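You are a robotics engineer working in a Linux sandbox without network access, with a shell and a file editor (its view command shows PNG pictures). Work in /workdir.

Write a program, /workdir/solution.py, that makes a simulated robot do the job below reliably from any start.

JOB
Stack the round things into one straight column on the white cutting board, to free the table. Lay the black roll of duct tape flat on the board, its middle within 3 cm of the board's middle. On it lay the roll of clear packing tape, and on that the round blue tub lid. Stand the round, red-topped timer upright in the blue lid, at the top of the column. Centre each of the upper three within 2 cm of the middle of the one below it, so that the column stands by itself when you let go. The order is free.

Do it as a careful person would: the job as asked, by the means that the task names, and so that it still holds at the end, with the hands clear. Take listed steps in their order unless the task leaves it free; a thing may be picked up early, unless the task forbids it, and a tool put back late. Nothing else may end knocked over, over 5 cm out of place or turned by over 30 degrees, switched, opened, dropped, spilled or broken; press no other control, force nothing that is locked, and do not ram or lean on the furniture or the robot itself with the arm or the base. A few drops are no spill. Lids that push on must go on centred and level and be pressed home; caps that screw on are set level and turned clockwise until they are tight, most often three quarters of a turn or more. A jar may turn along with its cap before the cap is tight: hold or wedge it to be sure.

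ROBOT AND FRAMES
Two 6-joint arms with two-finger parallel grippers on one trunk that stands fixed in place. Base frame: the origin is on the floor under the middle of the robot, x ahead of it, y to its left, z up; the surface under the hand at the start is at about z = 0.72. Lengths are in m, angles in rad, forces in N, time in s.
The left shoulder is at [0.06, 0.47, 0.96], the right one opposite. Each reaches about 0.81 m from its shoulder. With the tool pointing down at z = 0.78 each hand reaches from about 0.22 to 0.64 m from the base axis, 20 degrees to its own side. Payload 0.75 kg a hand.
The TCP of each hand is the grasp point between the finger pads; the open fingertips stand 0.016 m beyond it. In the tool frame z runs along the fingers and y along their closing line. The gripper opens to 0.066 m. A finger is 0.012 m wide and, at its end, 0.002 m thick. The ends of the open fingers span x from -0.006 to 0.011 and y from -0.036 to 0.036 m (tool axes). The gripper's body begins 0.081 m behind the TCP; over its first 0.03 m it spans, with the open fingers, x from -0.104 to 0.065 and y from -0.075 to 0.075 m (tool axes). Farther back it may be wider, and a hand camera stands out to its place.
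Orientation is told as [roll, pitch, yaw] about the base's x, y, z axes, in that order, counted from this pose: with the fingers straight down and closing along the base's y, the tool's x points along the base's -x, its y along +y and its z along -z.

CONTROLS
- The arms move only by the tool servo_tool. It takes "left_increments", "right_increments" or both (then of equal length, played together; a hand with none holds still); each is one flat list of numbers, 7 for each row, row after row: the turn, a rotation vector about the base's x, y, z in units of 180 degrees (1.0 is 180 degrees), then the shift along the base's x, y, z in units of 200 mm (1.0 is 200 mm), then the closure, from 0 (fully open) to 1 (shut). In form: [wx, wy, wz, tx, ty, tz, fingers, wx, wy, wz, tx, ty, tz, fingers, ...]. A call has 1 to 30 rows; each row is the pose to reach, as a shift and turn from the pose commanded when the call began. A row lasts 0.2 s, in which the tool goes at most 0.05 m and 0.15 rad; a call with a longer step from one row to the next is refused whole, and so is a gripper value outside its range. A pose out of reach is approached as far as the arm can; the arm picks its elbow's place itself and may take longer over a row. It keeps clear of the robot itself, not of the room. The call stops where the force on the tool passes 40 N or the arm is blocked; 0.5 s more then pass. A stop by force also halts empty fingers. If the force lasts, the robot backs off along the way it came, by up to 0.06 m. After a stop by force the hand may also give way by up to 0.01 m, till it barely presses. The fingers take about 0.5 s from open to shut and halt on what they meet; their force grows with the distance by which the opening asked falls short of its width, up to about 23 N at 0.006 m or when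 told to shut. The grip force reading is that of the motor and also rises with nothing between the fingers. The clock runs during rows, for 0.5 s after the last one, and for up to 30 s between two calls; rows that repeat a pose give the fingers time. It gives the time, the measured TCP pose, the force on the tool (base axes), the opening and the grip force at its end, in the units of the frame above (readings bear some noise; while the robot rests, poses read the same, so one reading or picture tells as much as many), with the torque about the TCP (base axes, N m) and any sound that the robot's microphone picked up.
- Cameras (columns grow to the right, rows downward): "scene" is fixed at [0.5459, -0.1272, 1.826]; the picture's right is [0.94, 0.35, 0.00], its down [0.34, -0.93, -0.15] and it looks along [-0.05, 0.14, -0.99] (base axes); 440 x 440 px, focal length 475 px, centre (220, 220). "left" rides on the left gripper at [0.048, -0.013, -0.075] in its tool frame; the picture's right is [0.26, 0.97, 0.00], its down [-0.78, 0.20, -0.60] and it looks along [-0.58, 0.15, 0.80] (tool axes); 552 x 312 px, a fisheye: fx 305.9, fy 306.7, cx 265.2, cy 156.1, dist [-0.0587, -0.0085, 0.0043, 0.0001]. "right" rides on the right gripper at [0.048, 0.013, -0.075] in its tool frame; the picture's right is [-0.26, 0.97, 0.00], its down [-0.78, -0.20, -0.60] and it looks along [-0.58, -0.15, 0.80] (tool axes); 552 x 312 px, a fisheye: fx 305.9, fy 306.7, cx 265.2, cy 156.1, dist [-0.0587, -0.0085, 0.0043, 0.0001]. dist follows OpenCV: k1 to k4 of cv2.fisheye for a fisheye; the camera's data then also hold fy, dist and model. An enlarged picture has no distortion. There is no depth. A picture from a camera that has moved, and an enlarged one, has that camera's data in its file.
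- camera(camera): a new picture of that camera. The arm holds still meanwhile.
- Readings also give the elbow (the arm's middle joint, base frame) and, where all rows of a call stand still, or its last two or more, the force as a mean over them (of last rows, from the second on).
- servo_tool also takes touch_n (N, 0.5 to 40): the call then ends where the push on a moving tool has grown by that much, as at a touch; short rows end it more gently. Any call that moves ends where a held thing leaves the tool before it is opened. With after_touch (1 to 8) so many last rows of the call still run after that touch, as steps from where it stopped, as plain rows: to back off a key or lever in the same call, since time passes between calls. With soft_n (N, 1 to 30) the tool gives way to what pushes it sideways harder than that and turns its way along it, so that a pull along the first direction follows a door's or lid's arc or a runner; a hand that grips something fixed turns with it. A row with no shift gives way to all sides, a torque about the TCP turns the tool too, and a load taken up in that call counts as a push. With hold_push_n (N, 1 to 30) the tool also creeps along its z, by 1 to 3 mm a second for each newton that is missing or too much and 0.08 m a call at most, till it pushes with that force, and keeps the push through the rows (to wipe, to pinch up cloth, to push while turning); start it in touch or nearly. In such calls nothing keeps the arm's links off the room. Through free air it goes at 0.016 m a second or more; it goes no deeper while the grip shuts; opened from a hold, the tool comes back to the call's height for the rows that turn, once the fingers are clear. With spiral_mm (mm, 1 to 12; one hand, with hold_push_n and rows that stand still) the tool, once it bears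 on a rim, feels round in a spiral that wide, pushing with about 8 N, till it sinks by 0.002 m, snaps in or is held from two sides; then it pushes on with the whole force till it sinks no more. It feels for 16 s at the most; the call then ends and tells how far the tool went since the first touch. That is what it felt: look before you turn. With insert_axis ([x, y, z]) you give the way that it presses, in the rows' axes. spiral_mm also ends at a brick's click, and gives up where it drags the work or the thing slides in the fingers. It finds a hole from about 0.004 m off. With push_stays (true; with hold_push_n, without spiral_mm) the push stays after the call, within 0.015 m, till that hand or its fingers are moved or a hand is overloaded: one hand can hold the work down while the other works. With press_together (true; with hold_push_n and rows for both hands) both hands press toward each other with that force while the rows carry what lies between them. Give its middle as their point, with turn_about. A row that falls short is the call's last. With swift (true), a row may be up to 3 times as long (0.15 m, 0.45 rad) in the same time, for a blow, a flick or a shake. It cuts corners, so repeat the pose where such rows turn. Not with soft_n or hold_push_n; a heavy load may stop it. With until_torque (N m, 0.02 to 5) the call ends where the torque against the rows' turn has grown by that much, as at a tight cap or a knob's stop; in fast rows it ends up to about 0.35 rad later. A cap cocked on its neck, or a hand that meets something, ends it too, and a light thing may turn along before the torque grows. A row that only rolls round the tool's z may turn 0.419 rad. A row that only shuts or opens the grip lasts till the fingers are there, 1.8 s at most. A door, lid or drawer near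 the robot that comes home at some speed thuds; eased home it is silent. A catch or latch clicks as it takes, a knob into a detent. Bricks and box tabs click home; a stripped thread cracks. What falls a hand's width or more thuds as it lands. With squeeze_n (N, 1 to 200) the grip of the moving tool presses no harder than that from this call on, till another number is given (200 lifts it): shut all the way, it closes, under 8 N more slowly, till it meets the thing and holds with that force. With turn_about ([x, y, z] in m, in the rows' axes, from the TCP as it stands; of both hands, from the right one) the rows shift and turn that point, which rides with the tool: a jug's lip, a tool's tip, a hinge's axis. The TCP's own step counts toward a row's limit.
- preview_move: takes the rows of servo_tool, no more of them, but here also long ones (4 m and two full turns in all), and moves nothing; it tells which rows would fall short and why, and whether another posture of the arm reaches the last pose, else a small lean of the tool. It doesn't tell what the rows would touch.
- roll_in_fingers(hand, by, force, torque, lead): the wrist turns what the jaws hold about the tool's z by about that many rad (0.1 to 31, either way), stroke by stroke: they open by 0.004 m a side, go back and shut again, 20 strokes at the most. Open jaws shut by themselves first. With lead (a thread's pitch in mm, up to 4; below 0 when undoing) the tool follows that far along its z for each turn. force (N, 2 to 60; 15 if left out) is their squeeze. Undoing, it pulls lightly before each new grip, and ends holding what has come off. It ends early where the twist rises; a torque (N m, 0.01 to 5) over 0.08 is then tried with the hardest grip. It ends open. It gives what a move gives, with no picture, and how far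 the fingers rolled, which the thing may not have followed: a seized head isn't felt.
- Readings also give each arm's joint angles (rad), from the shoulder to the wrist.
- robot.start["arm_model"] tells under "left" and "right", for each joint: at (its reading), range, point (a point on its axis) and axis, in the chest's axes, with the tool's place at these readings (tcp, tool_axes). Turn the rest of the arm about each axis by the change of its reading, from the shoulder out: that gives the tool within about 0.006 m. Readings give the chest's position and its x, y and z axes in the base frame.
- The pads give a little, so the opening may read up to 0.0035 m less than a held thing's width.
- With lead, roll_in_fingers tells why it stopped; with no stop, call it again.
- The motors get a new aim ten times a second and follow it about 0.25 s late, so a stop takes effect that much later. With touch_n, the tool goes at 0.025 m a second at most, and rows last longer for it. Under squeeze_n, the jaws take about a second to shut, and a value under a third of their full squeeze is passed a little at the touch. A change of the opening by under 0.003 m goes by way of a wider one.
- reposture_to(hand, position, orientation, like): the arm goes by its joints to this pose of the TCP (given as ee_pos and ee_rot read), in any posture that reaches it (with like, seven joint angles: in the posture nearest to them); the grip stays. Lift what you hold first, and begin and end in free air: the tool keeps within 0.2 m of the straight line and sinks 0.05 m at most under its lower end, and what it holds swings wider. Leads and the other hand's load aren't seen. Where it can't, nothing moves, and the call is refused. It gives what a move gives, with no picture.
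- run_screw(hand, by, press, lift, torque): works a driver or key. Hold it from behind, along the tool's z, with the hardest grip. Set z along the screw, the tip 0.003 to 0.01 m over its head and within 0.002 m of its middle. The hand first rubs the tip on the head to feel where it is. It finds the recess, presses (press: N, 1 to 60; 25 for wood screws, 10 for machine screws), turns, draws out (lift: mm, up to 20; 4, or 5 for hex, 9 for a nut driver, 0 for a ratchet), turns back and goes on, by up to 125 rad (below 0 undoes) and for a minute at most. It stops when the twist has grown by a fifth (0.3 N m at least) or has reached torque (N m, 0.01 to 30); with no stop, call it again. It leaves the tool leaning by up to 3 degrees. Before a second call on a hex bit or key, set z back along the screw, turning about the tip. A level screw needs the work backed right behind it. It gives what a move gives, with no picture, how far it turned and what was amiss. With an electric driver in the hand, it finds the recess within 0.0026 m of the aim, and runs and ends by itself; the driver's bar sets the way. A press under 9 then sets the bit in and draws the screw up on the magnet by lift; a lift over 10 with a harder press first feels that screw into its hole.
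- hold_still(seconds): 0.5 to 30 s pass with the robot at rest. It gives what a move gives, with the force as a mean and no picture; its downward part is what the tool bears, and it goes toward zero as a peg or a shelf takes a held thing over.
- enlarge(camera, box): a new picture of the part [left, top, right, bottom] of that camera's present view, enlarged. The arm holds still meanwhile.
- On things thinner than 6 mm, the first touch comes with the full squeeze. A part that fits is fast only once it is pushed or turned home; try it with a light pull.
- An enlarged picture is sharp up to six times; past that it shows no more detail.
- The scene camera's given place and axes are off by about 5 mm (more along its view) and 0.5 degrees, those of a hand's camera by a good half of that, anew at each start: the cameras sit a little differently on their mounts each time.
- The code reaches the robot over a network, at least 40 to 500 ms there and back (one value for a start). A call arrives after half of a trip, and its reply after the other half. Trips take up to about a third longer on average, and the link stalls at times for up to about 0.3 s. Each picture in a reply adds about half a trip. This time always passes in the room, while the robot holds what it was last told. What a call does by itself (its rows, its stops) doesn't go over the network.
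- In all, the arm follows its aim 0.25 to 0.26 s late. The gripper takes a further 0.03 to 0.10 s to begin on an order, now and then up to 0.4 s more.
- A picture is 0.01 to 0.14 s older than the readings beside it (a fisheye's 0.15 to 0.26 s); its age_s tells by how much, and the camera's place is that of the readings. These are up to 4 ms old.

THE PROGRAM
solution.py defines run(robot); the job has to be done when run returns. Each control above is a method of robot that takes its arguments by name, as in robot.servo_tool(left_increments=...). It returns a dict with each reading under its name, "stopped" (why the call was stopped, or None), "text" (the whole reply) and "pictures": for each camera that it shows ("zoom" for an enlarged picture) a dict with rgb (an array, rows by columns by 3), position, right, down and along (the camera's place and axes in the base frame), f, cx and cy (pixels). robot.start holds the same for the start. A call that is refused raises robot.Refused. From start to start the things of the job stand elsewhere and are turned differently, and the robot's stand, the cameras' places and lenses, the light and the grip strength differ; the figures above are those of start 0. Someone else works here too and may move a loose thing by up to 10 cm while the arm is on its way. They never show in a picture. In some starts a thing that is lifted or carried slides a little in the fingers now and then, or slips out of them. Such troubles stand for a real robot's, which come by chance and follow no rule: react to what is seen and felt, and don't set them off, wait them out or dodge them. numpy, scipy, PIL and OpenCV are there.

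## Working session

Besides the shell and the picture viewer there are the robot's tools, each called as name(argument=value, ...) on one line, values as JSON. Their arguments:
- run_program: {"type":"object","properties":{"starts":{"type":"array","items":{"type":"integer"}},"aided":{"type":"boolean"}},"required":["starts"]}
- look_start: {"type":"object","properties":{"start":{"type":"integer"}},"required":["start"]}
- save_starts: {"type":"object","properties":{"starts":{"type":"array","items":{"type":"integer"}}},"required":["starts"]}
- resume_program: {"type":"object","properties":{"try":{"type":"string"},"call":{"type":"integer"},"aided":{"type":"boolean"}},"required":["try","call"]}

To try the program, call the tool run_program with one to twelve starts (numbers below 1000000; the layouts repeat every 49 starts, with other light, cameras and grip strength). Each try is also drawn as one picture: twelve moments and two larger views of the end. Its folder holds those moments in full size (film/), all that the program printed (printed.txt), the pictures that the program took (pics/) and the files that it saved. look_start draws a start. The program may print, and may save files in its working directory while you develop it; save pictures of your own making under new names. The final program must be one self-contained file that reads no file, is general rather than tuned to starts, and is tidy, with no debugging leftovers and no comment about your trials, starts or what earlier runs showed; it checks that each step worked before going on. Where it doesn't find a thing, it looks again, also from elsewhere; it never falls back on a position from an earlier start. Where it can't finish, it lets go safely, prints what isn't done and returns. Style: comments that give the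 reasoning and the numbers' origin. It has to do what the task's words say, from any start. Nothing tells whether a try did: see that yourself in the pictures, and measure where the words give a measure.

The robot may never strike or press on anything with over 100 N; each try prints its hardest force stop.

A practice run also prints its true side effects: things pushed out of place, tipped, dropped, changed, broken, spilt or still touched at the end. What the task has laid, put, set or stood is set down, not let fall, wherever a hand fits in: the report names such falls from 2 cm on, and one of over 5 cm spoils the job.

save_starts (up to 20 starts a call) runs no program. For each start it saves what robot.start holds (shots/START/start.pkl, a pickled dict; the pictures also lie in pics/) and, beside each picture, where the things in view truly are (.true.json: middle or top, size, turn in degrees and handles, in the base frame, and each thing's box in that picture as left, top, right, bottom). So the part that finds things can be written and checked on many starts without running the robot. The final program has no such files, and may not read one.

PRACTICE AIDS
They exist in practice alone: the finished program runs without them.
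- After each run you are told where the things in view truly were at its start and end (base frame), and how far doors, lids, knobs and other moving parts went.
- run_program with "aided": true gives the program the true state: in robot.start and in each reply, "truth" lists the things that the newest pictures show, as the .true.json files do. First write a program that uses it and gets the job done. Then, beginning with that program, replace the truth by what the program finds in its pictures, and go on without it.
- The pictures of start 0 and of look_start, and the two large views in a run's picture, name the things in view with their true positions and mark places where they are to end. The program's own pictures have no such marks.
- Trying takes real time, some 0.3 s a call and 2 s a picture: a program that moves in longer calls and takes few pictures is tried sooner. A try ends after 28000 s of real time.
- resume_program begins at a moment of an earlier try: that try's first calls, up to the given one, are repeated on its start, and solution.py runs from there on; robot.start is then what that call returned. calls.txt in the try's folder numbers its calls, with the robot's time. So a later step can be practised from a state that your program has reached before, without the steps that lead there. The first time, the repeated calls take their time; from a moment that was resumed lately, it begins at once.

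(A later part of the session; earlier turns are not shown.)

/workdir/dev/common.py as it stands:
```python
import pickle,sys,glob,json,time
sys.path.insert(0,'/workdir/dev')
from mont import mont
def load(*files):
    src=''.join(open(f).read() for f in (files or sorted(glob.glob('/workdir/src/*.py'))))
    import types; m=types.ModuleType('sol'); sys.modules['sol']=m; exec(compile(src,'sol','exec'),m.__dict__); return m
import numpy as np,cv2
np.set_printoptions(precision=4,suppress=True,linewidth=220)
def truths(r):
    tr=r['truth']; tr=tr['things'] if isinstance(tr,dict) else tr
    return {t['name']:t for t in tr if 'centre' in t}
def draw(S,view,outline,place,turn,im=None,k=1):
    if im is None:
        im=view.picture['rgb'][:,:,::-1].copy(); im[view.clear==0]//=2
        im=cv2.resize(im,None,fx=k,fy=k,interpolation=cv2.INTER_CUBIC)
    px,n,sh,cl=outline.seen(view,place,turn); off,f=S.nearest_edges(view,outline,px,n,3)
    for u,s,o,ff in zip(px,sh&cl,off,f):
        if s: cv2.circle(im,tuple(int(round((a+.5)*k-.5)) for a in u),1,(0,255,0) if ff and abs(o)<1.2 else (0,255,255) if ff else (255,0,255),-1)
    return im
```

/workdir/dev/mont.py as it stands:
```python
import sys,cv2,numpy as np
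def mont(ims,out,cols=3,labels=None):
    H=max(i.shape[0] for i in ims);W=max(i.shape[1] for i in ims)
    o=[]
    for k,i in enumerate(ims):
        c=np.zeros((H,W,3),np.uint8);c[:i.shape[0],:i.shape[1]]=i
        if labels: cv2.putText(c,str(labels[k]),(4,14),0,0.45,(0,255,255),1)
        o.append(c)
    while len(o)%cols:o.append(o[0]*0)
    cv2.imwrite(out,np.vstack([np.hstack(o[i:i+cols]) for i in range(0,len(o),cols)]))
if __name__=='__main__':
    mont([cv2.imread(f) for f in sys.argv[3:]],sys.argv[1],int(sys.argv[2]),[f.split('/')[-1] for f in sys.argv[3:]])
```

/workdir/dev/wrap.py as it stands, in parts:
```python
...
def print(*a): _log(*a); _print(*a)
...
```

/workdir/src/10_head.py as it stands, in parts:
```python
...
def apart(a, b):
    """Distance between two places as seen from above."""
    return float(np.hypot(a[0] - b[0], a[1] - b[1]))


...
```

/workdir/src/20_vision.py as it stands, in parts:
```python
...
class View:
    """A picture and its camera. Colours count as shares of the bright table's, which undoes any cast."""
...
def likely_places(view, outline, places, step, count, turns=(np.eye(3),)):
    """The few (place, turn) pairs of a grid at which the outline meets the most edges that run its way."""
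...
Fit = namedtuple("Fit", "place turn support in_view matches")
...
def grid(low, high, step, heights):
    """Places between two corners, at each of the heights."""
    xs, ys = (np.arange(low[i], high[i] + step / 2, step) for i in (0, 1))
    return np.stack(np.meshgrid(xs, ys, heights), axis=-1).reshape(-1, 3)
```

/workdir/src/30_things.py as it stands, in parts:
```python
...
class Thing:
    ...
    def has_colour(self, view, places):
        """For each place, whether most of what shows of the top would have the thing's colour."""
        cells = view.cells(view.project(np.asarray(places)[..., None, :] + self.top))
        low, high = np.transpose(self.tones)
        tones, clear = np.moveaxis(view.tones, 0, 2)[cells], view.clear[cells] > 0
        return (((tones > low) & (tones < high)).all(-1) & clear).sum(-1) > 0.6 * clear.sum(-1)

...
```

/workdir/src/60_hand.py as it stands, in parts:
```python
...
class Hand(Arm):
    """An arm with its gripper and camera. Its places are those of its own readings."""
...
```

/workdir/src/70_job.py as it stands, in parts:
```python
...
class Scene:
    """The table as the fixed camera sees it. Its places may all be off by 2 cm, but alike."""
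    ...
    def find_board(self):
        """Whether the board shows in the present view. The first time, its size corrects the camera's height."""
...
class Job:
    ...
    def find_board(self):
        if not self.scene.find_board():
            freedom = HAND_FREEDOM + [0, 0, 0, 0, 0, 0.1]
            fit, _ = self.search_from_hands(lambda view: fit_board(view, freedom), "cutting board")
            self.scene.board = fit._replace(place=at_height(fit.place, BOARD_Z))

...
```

save_starts(starts=[4920,4921,4922,4923,4924,4925,4926,4927,4928,4929,4930,4931,4932,4933,4934,4935,4936,4937,4938,4949])

```text
shots/4920: start.pkl, pics/000_scene.true.json, pics/000_right.true.json, pics/000_left.true.json
shots/4921: start.pkl, pics/000_scene.true.json, pics/000_right.true.json, pics/000_left.true.json
shots/4922: start.pkl, pics/000_scene.true.json, pics/000_right.true.json, pics/000_left.true.json
shots/4923: start.pkl, pics/000_scene.true.json, pics/000_right.true.json, pics/000_left.true.json
shots/4924: start.pkl, pics/000_scene.true.json, pics/000_right.true.json, pics/000_left.true.json
shots/4925: start.pkl, pics/000_scene.true.json, pics/000_right.true.json, pics/000_left.true.json
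shots/4926: start.pkl, pics/000_scene.true.json, pics/000_right.true.json, pics/000_left.true.json
shots/4927: start.pkl, pics/000_scene.true.json, pics/000_right.true.json, pics/000_left.true.json
shots/4928: start.pkl, pics/000_scene.true.json, pics/000_right.true.json, pics/000_left.true.json
shots/4929: start.pkl, pics/000_scene.true.json, pics/000_right.true.json, pics/000_left.true.json
shots/4930: start.pkl, pics/000_scene.true.json, pics/000_right.true.json, pics/000_left.true.json
shots/4931: start.pkl, pics/000_scene.true.json, pics/000_right.true.json, pics/000_left.true.json
shots/4932: start.pkl, pics/000_scene.true.json, pics/000_right.true.json, pics/000_left.true.json
shots/4933: start.pkl, pics/000_scene.true.json, pics/000_right.true.json, pics/000_left.true.json
shots/4934: start.pkl, pics/000_scene.true.json, pics/000_right.true.json, pics/000_left.true.json
shots/4935: start.pkl, pics/000_scene.true.json, pics/000_right.true.json, pics/000_left.true.json
shots/4936: start.pkl, pics/000_scene.true.json, pics/000_right.true.json, pics/000_left.true.json
shots/4937: start.pkl, pics/000_scene.true.json, pics/000_right.true.json, pics/000_left.true.json
shots/4938: start.pkl, pics/000_scene.true.json, pics/000_right.true.json, pics/000_left.true.json
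shots/4949: start.pkl, pics/000_scene.true.json, pics/000_right.true.json, pics/000_left.true.json
```

save_starts(starts=[9800,9801,9802,9803,9804,9805,9806,9807,9808,9809,9810,9811,9812,9813,9814,9815,9816,9817,9818,9819])

```text
shots/9800: start.pkl, pics/000_scene.true.json, pics/000_right.true.json, pics/000_left.true.json
shots/9801: start.pkl, pics/000_scene.true.json, pics/000_right.true.json, pics/000_left.true.json
shots/9802: start.pkl, pics/000_scene.true.json, pics/000_right.true.json, pics/000_left.true.json
shots/9803: start.pkl, pics/000_scene.true.json, pics/000_right.true.json, pics/000_left.true.json
shots/9804: start.pkl, pics/000_scene.true.json, pics/000_right.true.json, pics/000_left.true.json
shots/9805: start.pkl, pics/000_scene.true.json, pics/000_right.true.json, pics/000_left.true.json
shots/9806: start.pkl, pics/000_scene.true.json, pics/000_right.true.json, pics/000_left.true.json
shots/9807: start.pkl, pics/000_scene.true.json, pics/000_right.true.json, pics/000_left.true.json
shots/9808: start.pkl, pics/000_scene.true.json, pics/000_right.true.json, pics/000_left.true.json
shots/9809: start.pkl, pics/000_scene.true.json, pics/000_right.true.json, pics/000_left.true.json
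shots/9810: start.pkl, pics/000_scene.true.json, pics/000_right.true.json, pics/000_left.true.json
shots/9811: start.pkl, pics/000_scene.true.json, pics/000_right.true.json, pics/000_left.true.json
shots/9812: start.pkl, pics/000_scene.true.json, pics/000_right.true.json, pics/000_left.true.json
shots/9813: start.pkl, pics/000_scene.true.json, pics/000_right.true.json, pics/000_left.true.json
shots/9814: start.pkl, pics/000_scene.true.json, pics/000_right.true.json, pics/000_left.true.json
shots/9815: start.pkl, pics/000_scene.true.json, pics/000_right.true.json, pics/000_left.true.json
shots/9816: start.pkl, pics/000_scene.true.json, pics/000_right.true.json, pics/000_left.true.json
shots/9817: start.pkl, pics/000_scene.true.json, pics/000_right.true.json, pics/000_left.true.json
shots/9818: start.pkl, pics/000_scene.true.json, pics/000_right.true.json, pics/000_left.true.json
shots/9819: start.pkl, pics/000_scene.true.json, pics/000_right.true.json, pics/000_left.true.json
```

save_starts(starts=[9820,9821,9822,9823,9824,9825,9826,9827,9828,9829,9830,9831,9832,9833,9834,9835,9836,9837,9838,9850])

```text
shots/9820: start.pkl, pics/000_scene.true.json, pics/000_right.true.json, pics/000_left.true.json
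shots/9821: start.pkl, pics/000_scene.true.json, pics/000_right.true.json, pics/000_left.true.json
shots/9822: start.pkl, pics/000_scene.true.json, pics/000_right.true.json, pics/000_left.true.json
shots/9823: start.pkl, pics/000_scene.true.json, pics/000_right.true.json, pics/000_left.true.json
shots/9824: start.pkl, pics/000_scene.true.json, pics/000_right.true.json, pics/000_left.true.json
shots/9825: start.pkl, pics/000_scene.true.json, pics/000_right.true.json, pics/000_left.true.json
shots/9826: start.pkl, pics/000_scene.true.json, pics/000_right.true.json, pics/000_left.true.json
shots/9827: start.pkl, pics/000_scene.true.json, pics/000_right.true.json, pics/000_left.true.json
shots/9828: start.pkl, pics/000_scene.true.json, pics/000_right.true.json, pics/000_left.true.json
shots/9829: start.pkl, pics/000_scene.true.json, pics/000_right.true.json, pics/000_left.true.json
shots/9830: start.pkl, pics/000_scene.true.json, pics/000_right.true.json, pics/000_left.true.json
shots/9831: start.pkl, pics/000_scene.true.json, pics/000_right.true.json, pics/000_left.true.json
shots/9832: start.pkl, pics/000_scene.true.json, pics/000_right.true.json, pics/000_left.true.json
shots/9833: start.pkl, pics/000_scene.true.json, pics/000_right.true.json, pics/000_left.true.json
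shots/9834: start.pkl, pics/000_scene.true.json, pics/000_right.true.json, pics/000_left.true.json
shots/9835: start.pkl, pics/000_scene.true.json, pics/000_right.true.json, pics/000_left.true.json
shots/9836: start.pkl, pics/000_scene.true.json, pics/000_right.true.json, pics/000_left.true.json
shots/9837: start.pkl, pics/000_scene.true.json, pics/000_right.true.json, pics/000_left.true.json
shots/9838: start.pkl, pics/000_scene.true.json, pics/000_right.true.json, pics/000_left.true.json
shots/9850: start.pkl, pics/000_scene.true.json, pics/000_right.true.json, pics/000_left.true.json
```

save_starts(starts=[49000,49001,49002,49003,49004,49005,49006,49007,49008,49009,49010,49011,49012,49013,49014,49015,49016,49017,49018,49019])

```text
shots/49000: start.pkl, pics/000_scene.true.json, pics/000_right.true.json, pics/000_left.true.json
shots/49001: start.pkl, pics/000_scene.true.json, pics/000_right.true.json, pics/000_left.true.json
shots/49002: start.pkl, pics/000_scene.true.json, pics/000_right.true.json, pics/000_left.true.json
shots/49003: start.pkl, pics/000_scene.true.json, pics/000_right.true.json, pics/000_left.true.json
shots/49004: start.pkl, pics/000_scene.true.json, pics/000_right.true.json, pics/000_left.true.json
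shots/49005: start.pkl, pics/000_scene.true.json, pics/000_right.true.json, pics/000_left.true.json
shots/49006: start.pkl, pics/000_scene.true.json, pics/000_right.true.json, pics/000_left.true.json
shots/49007: start.pkl, pics/000_scene.true.json, pics/000_right.true.json, pics/000_left.true.json
shots/49008: start.pkl, pics/000_scene.true.json, pics/000_right.true.json, pics/000_left.true.json
shots/49009: start.pkl, pics/000_scene.true.json, pics/000_right.true.json, pics/000_left.true.json
shots/49010: start.pkl, pics/000_scene.true.json, pics/000_right.true.json, pics/000_left.true.json
shots/49011: start.pkl, pics/000_scene.true.json, pics/000_right.true.json, pics/000_left.true.json
shots/49012: start.pkl, pics/000_scene.true.json, pics/000_right.true.json, pics/000_left.true.json
shots/49013: start.pkl, pics/000_scene.true.json, pics/000_right.true.json, pics/000_left.true.json
shots/49014: start.pkl, pics/000_scene.true.json, pics/000_right.true.json, pics/000_left.true.json
shots/49015: start.pkl, pics/000_scene.true.json, pics/000_right.true.json, pics/000_left.true.json
shots/49016: start.pkl, pics/000_scene.true.json, pics/000_right.true.json, pics/000_left.true.json
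shots/49017: start.pkl, pics/000_scene.true.json, pics/000_right.true.json, pics/000_left.true.json
shots/49018: start.pkl, pics/000_scene.true.json, pics/000_right.true.json, pics/000_left.true.json
shots/49019: start.pkl, pics/000_scene.true.json, pics/000_right.true.json, pics/000_left.true.json
```

save_starts(starts=[49020,49021,49022,49023,49024,49025,49026,49027,49028,49029,49030,49031,49032,49033,49034,49035,49036,49037,49038,49051])

```text
shots/49020: start.pkl, pics/000_scene.true.json, pics/000_right.true.json, pics/000_left.true.json
shots/49021: start.pkl, pics/000_scene.true.json, pics/000_right.true.json, pics/000_left.true.json
shots/49022: start.pkl, pics/000_scene.true.json, pics/000_right.true.json, pics/000_left.true.json
shots/49023: start.pkl, pics/000_scene.true.json, pics/000_right.true.json, pics/000_left.true.json
shots/49024: start.pkl, pics/000_scene.true.json, pics/000_right.true.json, pics/000_left.true.json
shots/49025: start.pkl, pics/000_scene.true.json, pics/000_right.true.json, pics/000_left.true.json
shots/49026: start.pkl, pics/000_scene.true.json, pics/000_right.true.json, pics/000_left.true.json
shots/49027: start.pkl, pics/000_scene.true.json, pics/000_right.true.json, pics/000_left.true.json
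shots/49028: start.pkl, pics/000_scene.true.json, pics/000_right.true.json, pics/000_left.true.json
shots/49029: start.pkl, pics/000_scene.true.json, pics/000_right.true.json, pics/000_left.true.json
shots/49030: start.pkl, pics/000_scene.true.json, pics/000_right.true.json, pics/000_left.true.json
shots/49031: start.pkl, pics/000_scene.true.json, pics/000_right.true.json, pics/000_left.true.json
shots/49032: start.pkl, pics/000_scene.true.json, pics/000_right.true.json, pics/000_left.true.json
shots/49033: start.pkl, pics/000_scene.true.json, pics/000_right.true.json, pics/000_left.true.json
shots/49034: start.pkl, pics/000_scene.true.json, pics/000_right.true.json, pics/000_left.true.json
shots/49035: start.pkl, pics/000_scene.true.json, pics/000_right.true.json, pics/000_left.true.json
shots/49036: start.pkl, pics/000_scene.true.json, pics/000_right.true.json, pics/000_left.true.json
shots/49037: start.pkl, pics/000_scene.true.json, pics/000_right.true.json, pics/000_left.true.json
shots/49038: start.pkl, pics/000_scene.true.json, pics/000_right.true.json, pics/000_left.true.json
shots/49051: start.pkl, pics/000_scene.true.json, pics/000_right.true.json, pics/000_left.true.json
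```

save_starts(starts=[490000,490001,490002,490003,490004,490005,490006,490007,490008,490009,490010,490011,490012,490013,490014,490015,490016,490017,490018,490019])

```text
shots/490000: start.pkl, pics/000_scene.true.json, pics/000_right.true.json, pics/000_left.true.json
shots/490001: start.pkl, pics/000_scene.true.json, pics/000_right.true.json, pics/000_left.true.json
shots/490002: start.pkl, pics/000_scene.true.json, pics/000_right.true.json, pics/000_left.true.json
shots/490003: start.pkl, pics/000_scene.true.json, pics/000_right.true.json, pics/000_left.true.json
shots/490004: start.pkl, pics/000_scene.true.json, pics/000_right.true.json, pics/000_left.true.json
shots/490005: start.pkl, pics/000_scene.true.json, pics/000_right.true.json, pics/000_left.true.json
shots/490006: start.pkl, pics/000_scene.true.json, pics/000_right.true.json, pics/000_left.true.json
shots/490007: start.pkl, pics/000_scene.true.json, pics/000_right.true.json, pics/000_left.true.json
shots/490008: start.pkl, pics/000_scene.true.json, pics/000_right.true.json, pics/000_left.true.json
shots/490009: start.pkl, pics/000_scene.true.json, pics/000_right.true.json, pics/000_left.true.json
shots/490010: start.pkl, pics/000_scene.true.json, pics/000_right.true.json, pics/000_left.true.json
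shots/490011: start.pkl, pics/000_scene.true.json, pics/000_right.true.json, pics/000_left.true.json
shots/490012: start.pkl, pics/000_scene.true.json, pics/000_right.true.json, pics/000_left.true.json
shots/490013: start.pkl, pics/000_scene.true.json, pics/000_right.true.json, pics/000_left.true.json
shots/490014: start.pkl, pics/000_scene.true.json, pics/000_right.true.json, pics/000_left.true.json
shots/490015: start.pkl, pics/000_scene.true.json, pics/000_right.true.json, pics/000_left.true.json
shots/490016: start.pkl, pics/000_scene.true.json, pics/000_right.true.json, pics/000_left.true.json
shots/490017: start.pkl, pics/000_scene.true.json, pics/000_right.true.json, pics/000_left.true.json
shots/490018: start.pkl, pics/000_scene.true.json, pics/000_right.true.json, pics/000_left.true.json
shots/490019: start.pkl, pics/000_scene.true.json, pics/000_right.true.json, pics/000_left.true.json
```

save_starts(starts=[490020,490021,490022,490023,490024,490025,490026,490027,490028,490029,490030,490031,490032,490033,490034,490035,490036,490037,490038,490052])

```text
shots/490020: start.pkl, pics/000_scene.true.json, pics/000_right.true.json, pics/000_left.true.json
shots/490021: start.pkl, pics/000_scene.true.json, pics/000_right.true.json, pics/000_left.true.json
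shots/490022: start.pkl, pics/000_scene.true.json, pics/000_right.true.json, pics/000_left.true.json
shots/490023: start.pkl, pics/000_scene.true.json, pics/000_right.true.json, pics/000_left.true.json
shots/490024: start.pkl, pics/000_scene.true.json, pics/000_right.true.json, pics/000_left.true.json
shots/490025: start.pkl, pics/000_scene.true.json, pics/000_right.true.json, pics/000_left.true.json
shots/490026: start.pkl, pics/000_scene.true.json, pics/000_right.true.json, pics/000_left.true.json
shots/490027: start.pkl, pics/000_scene.true.json, pics/000_right.true.json, pics/000_left.true.json
shots/490028: start.pkl, pics/000_scene.true.json, pics/000_right.true.json, pics/000_left.true.json
shots/490029: start.pkl, pics/000_scene.true.json, pics/000_right.true.json, pics/000_left.true.json
shots/490030: start.pkl, pics/000_scene.true.json, pics/000_right.true.json, pics/000_left.true.json
shots/490031: start.pkl, pics/000_scene.true.json, pics/000_right.true.json, pics/000_left.true.json
shots/490032: start.pkl, pics/000_scene.true.json, pics/000_right.true.json, pics/000_left.true.json
shots/490033: start.pkl, pics/000_scene.true.json, pics/000_right.true.json, pics/000_left.true.json
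shots/490034: start.pkl, pics/000_scene.true.json, pics/000_right.true.json, pics/000_left.true.json
shots/490035: start.pkl, pics/000_scene.true.json, pics/000_right.true.json, pics/000_left.true.json
shots/490036: start.pkl, pics/000_scene.true.json, pics/000_right.true.json, pics/000_left.true.json
shots/490037: start.pkl, pics/000_scene.true.json, pics/000_right.true.json, pics/000_left.true.json
shots/490038: start.pkl, pics/000_scene.true.json, pics/000_right.true.json, pics/000_left.true.json
shots/490052: start.pkl, pics/000_scene.true.json, pics/000_right.true.json, pics/000_left.true.json
```

```bash
cd /workdir && cat > dev/survey_all.py <<'EOF'
from common import *
import os
from multiprocessing import Pool
S=load()
NAMES = {'duct tape': 'duct tape', 'packing tape': 'packing tape roll', 'tub lid': 'tub lid', 'timer': 'kitchen timer'}
class R: pass
def one(n):
    st=pickle.load(open(f'/workdir/shots/{n}/start.pkl','rb'))
    T={t['name']:t for t in json.load(open(f'/workdir/shots/{n}/pics/000_scene.true.json'))['things']  if 'centre' in t}
    out=dict(n=n)
    for c in ('scene','left','right'):
        rgb=st['pictures'][c]['rgb'].astype(np.float32); g=rgb.mean(2)
        p=np.percentile(rgb,85,axis=(0,1))
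        d=g-cv2.GaussianBlur(g,(0,0),1.5)
        gx=np.abs(np.diff(g,axis=1)); g3=np.abs(g[:,4:]-g[:,:-4])
        out[c]=dict(p85=p.mean(),cast=(p[2]-p[0])/p.mean(),cast2=(p[1]-(p[0]+p[2])/2)/p.mean(),sat=(rgb.max(2)>=254).mean(),noise=np.median(np.abs(d))/p.mean(),sharp=np.percentile(gx,99.5)/np.percentile(g3,99.5))
    r=R(); r.start=st
    for c in ('left','right'):
        h=S.Hand(r,c,dict(st),[]); out[c]['shift']=np.linalg.norm(h.camera_shift)
    sc=S.Scene(r); sc.view=S.View(st['pictures']['scene'])
    ok=sc.find_board(); out['board']=ok
    if not ok:
        sc.board=S.Fit(np.array([.48,0,S.BOARD_Z]),np.eye(3),0,0,0)
    out['rank']={}; out['err']={}
    for t in S.COLUMN:
        if NAMES[t.name] not in T: out['rank'][t.name]=-2; continue
        tr=np.array(T[NAMES[t.name]]['centre'])
        places=S.grid(*S.TABLE_AREA,0.008,[S.TABLE_Z]); places=places[t.has_colour(sc.view,places)]
        gs=S.likely_places(sc.view,t.outline,places,0.008,4)
        ds=[S.apart(p,tr) for p,_ in gs]
        out['rank'][t.name]=next((i for i,d in enumerate(ds) if d<0.05),-1); out['err'][t.name]=min(ds,default=9)
    return out
if __name__=='__main__':
    ns=sorted(int(x) for x in os.listdir('/workdir/shots') if x.isdigit())
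    with Pool(2) as p: res=p.map(one,ns)
    pickle.dump(res,open('/tmp/survey_all.pkl','wb'))
EOF
cd dev && time OMP_NUM_THREADS=1 python survey_all.py && python - <<'EOF'
import pickle,numpy as np,collections
res=pickle.load(open('/tmp/survey_all.pkl','rb'))
print(len(res),'board missing',[r['n'] for r in res if not r['board']])
for t in res[0]['rank']:
    print(t,collections.Counter(r['rank'][t] for r in res),[r['n'] for r in res if r['rank'][t]==-1])
for c in ('scene','left','right'):
    for k in res[0][c]:
        v=sorted((round(float(r[c][k]),3),r['n']) for r in res)
        print(c,k,v[:3],v[len(v)//2][0],v[-3:])
v=sorted((round(np.median(list(r['err'].values())),3),r['n']) for r in res); print(v[-6:])
EOF
```

```text
Still running in the background as job /tmp/bash_jobs.1000/852650485d2c (pid 6268).
```

```bash
cat /tmp/bash_jobs.1000/852650485d2c/stdout; tail -4 /tmp/bash_jobs.1000/852650485d2c/stderr
```

```text
199 board missing []
duct tape Counter({0: 199}) []
packing tape Counter({0: 188, -1: 6, 1: 4, 3: 1}) [4915, 4916, 49006, 49009, 490001, 490024]
tub lid Counter({0: 199}) []
timer Counter({0: 198, -2: 1}) []
scene p85 [(102.667, 37), (118.333, 49018), (123.0, 9818)] 169.333 [(219.0, 4916), (222.333, 4909), (227.333, 36)]
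scene cast [(-0.203, 9818), (-0.164, 4916), (-0.127, 490034)] 0.045 [(0.199, 49009), (0.211, 13), (0.242, 9827)]
scene cast2 [(-0.115, 6), (-0.111, 49025), (-0.11, 9818)] -0.081 [(-0.048, 49028), (-0.044, 490003), (-0.042, 36)]
scene sat [(0.0, 6), (0.0, 7), (0.0, 8)] 0.001 [(0.084, 49010), (0.092, 4909), (0.094, 36)]
scene noise [(0.003, 4916), (0.004, 0), (0.004, 11)] 0.005 [(0.009, 29), (0.009, 4918), (0.009, 490019)]
scene sharp [(0.417, 490033), (0.419, 49038), (0.42, 49004)] 0.604 [(0.8, 27), (0.801, 4930), (0.806, 22)]
left p85 [(99.0, 490018), (107.333, 490052), (109.667, 49028)] 174.0 [(246.333, 26), (253.516, 4925), (254.667, 4916)]
left cast [(-0.221, 4918), (-0.217, 35), (-0.217, 4910)] 0.014 [(0.172, 4932), (0.174, 6), (0.24, 9811)]
left cast2 [(-0.151, 4902), (-0.137, 9811), (-0.135, 9819)] -0.086 [(-0.033, 9816), (-0.006, 4925), (-0.004, 4916)]
left sat [(0.0, 0), (0.0, 3), (0.0, 4)] 0.001 [(0.149, 26), (0.178, 4925), (0.238, 4916)]
left noise [(0.003, 11), (0.003, 13), (0.003, 15)] 0.004 [(0.009, 9836), (0.009, 490003), (0.01, 4920)]
left sharp [(0.326, 49028), (0.332, 4930), (0.335, 9804)] 0.4 [(0.52, 4917), (0.521, 2), (0.59, 4920)]
left shift [(0.001, 11), (0.001, 25), (0.001, 29)] 0.003 [(0.009, 49009), (0.01, 33), (0.01, 9804)]
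right p85 [(141.0, 49032), (158.667, 49018), (161.667, 49027)] 222.667 [(255.0, 49020), (255.0, 49028), (255.0, 490003)]
right cast [(-0.107, 49021), (-0.092, 49019), (-0.09, 490007)] 0.042 [(0.196, 32), (0.201, 13), (0.213, 49025)]
right cast2 [(-0.159, 49025), (-0.092, 49033), (-0.09, 6)] -0.049 [(0.006, 490034), (0.008, 4926), (0.014, 49009)]
right sat [(0.0, 1), (0.0, 2), (0.0, 6)] 0.003 [(0.467, 9814), (0.474, 4927), (0.491, 490003)]
right noise [(0.002, 0), (0.002, 9), (0.002, 26)] 0.003 [(0.004, 49018), (0.004, 49027), (0.004, 49032)]
right sharp [(0.316, 490031), (0.32, 34), (0.32, 49013)] 0.398 [(0.528, 9825), (0.541, 9), (0.554, 9832)]
right shift [(0.001, 38), (0.001, 4913), (0.001, 9821)] 0.004 [(0.01, 490029), (0.012, 4912), (0.013, 3)]
[(np.float64(0.019), 4914), (np.float64(0.02), 15), (np.float64(0.02), 9803), (np.float64(0.022), 21), (np.float64(0.023), 4902), (np.float64(0.024), 49001)]

real	15m21.280s
user	26m39.306s
sys	2m28.221s
```

```bash
cd /workdir && python - <<'EOF'
import cv2,json,numpy as np
ims=[]
for n in [4915, 4916, 49006, 49009, 490001, 490024]:
    im=cv2.imread(f'shots/{n}/pics/000_scene.png'); t=[t for t in json.load(open(f'shots/{n}/pics/000_scene.true.json'))['things'] if t['name'].startswith('packing')][0]
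    l,u,r,b=t['box']; cx,cy=(l+r)//2,(u+b)//2
    p=cv2.copyMakeBorder(im,60,60,60,60,cv2.BORDER_CONSTANT)[cy:cy+120,cx:cx+120]
    p=cv2.resize(p,None,fx=2,fy=2,interpolation=cv2.INTER_CUBIC); cv2.putText(p,str(n),(3,15),0,.5,(0,255,255)); ims.append(p)
cv2.imwrite('/tmp/m.png',np.hstack(ims))
EOF
```

```text
(no output)
```

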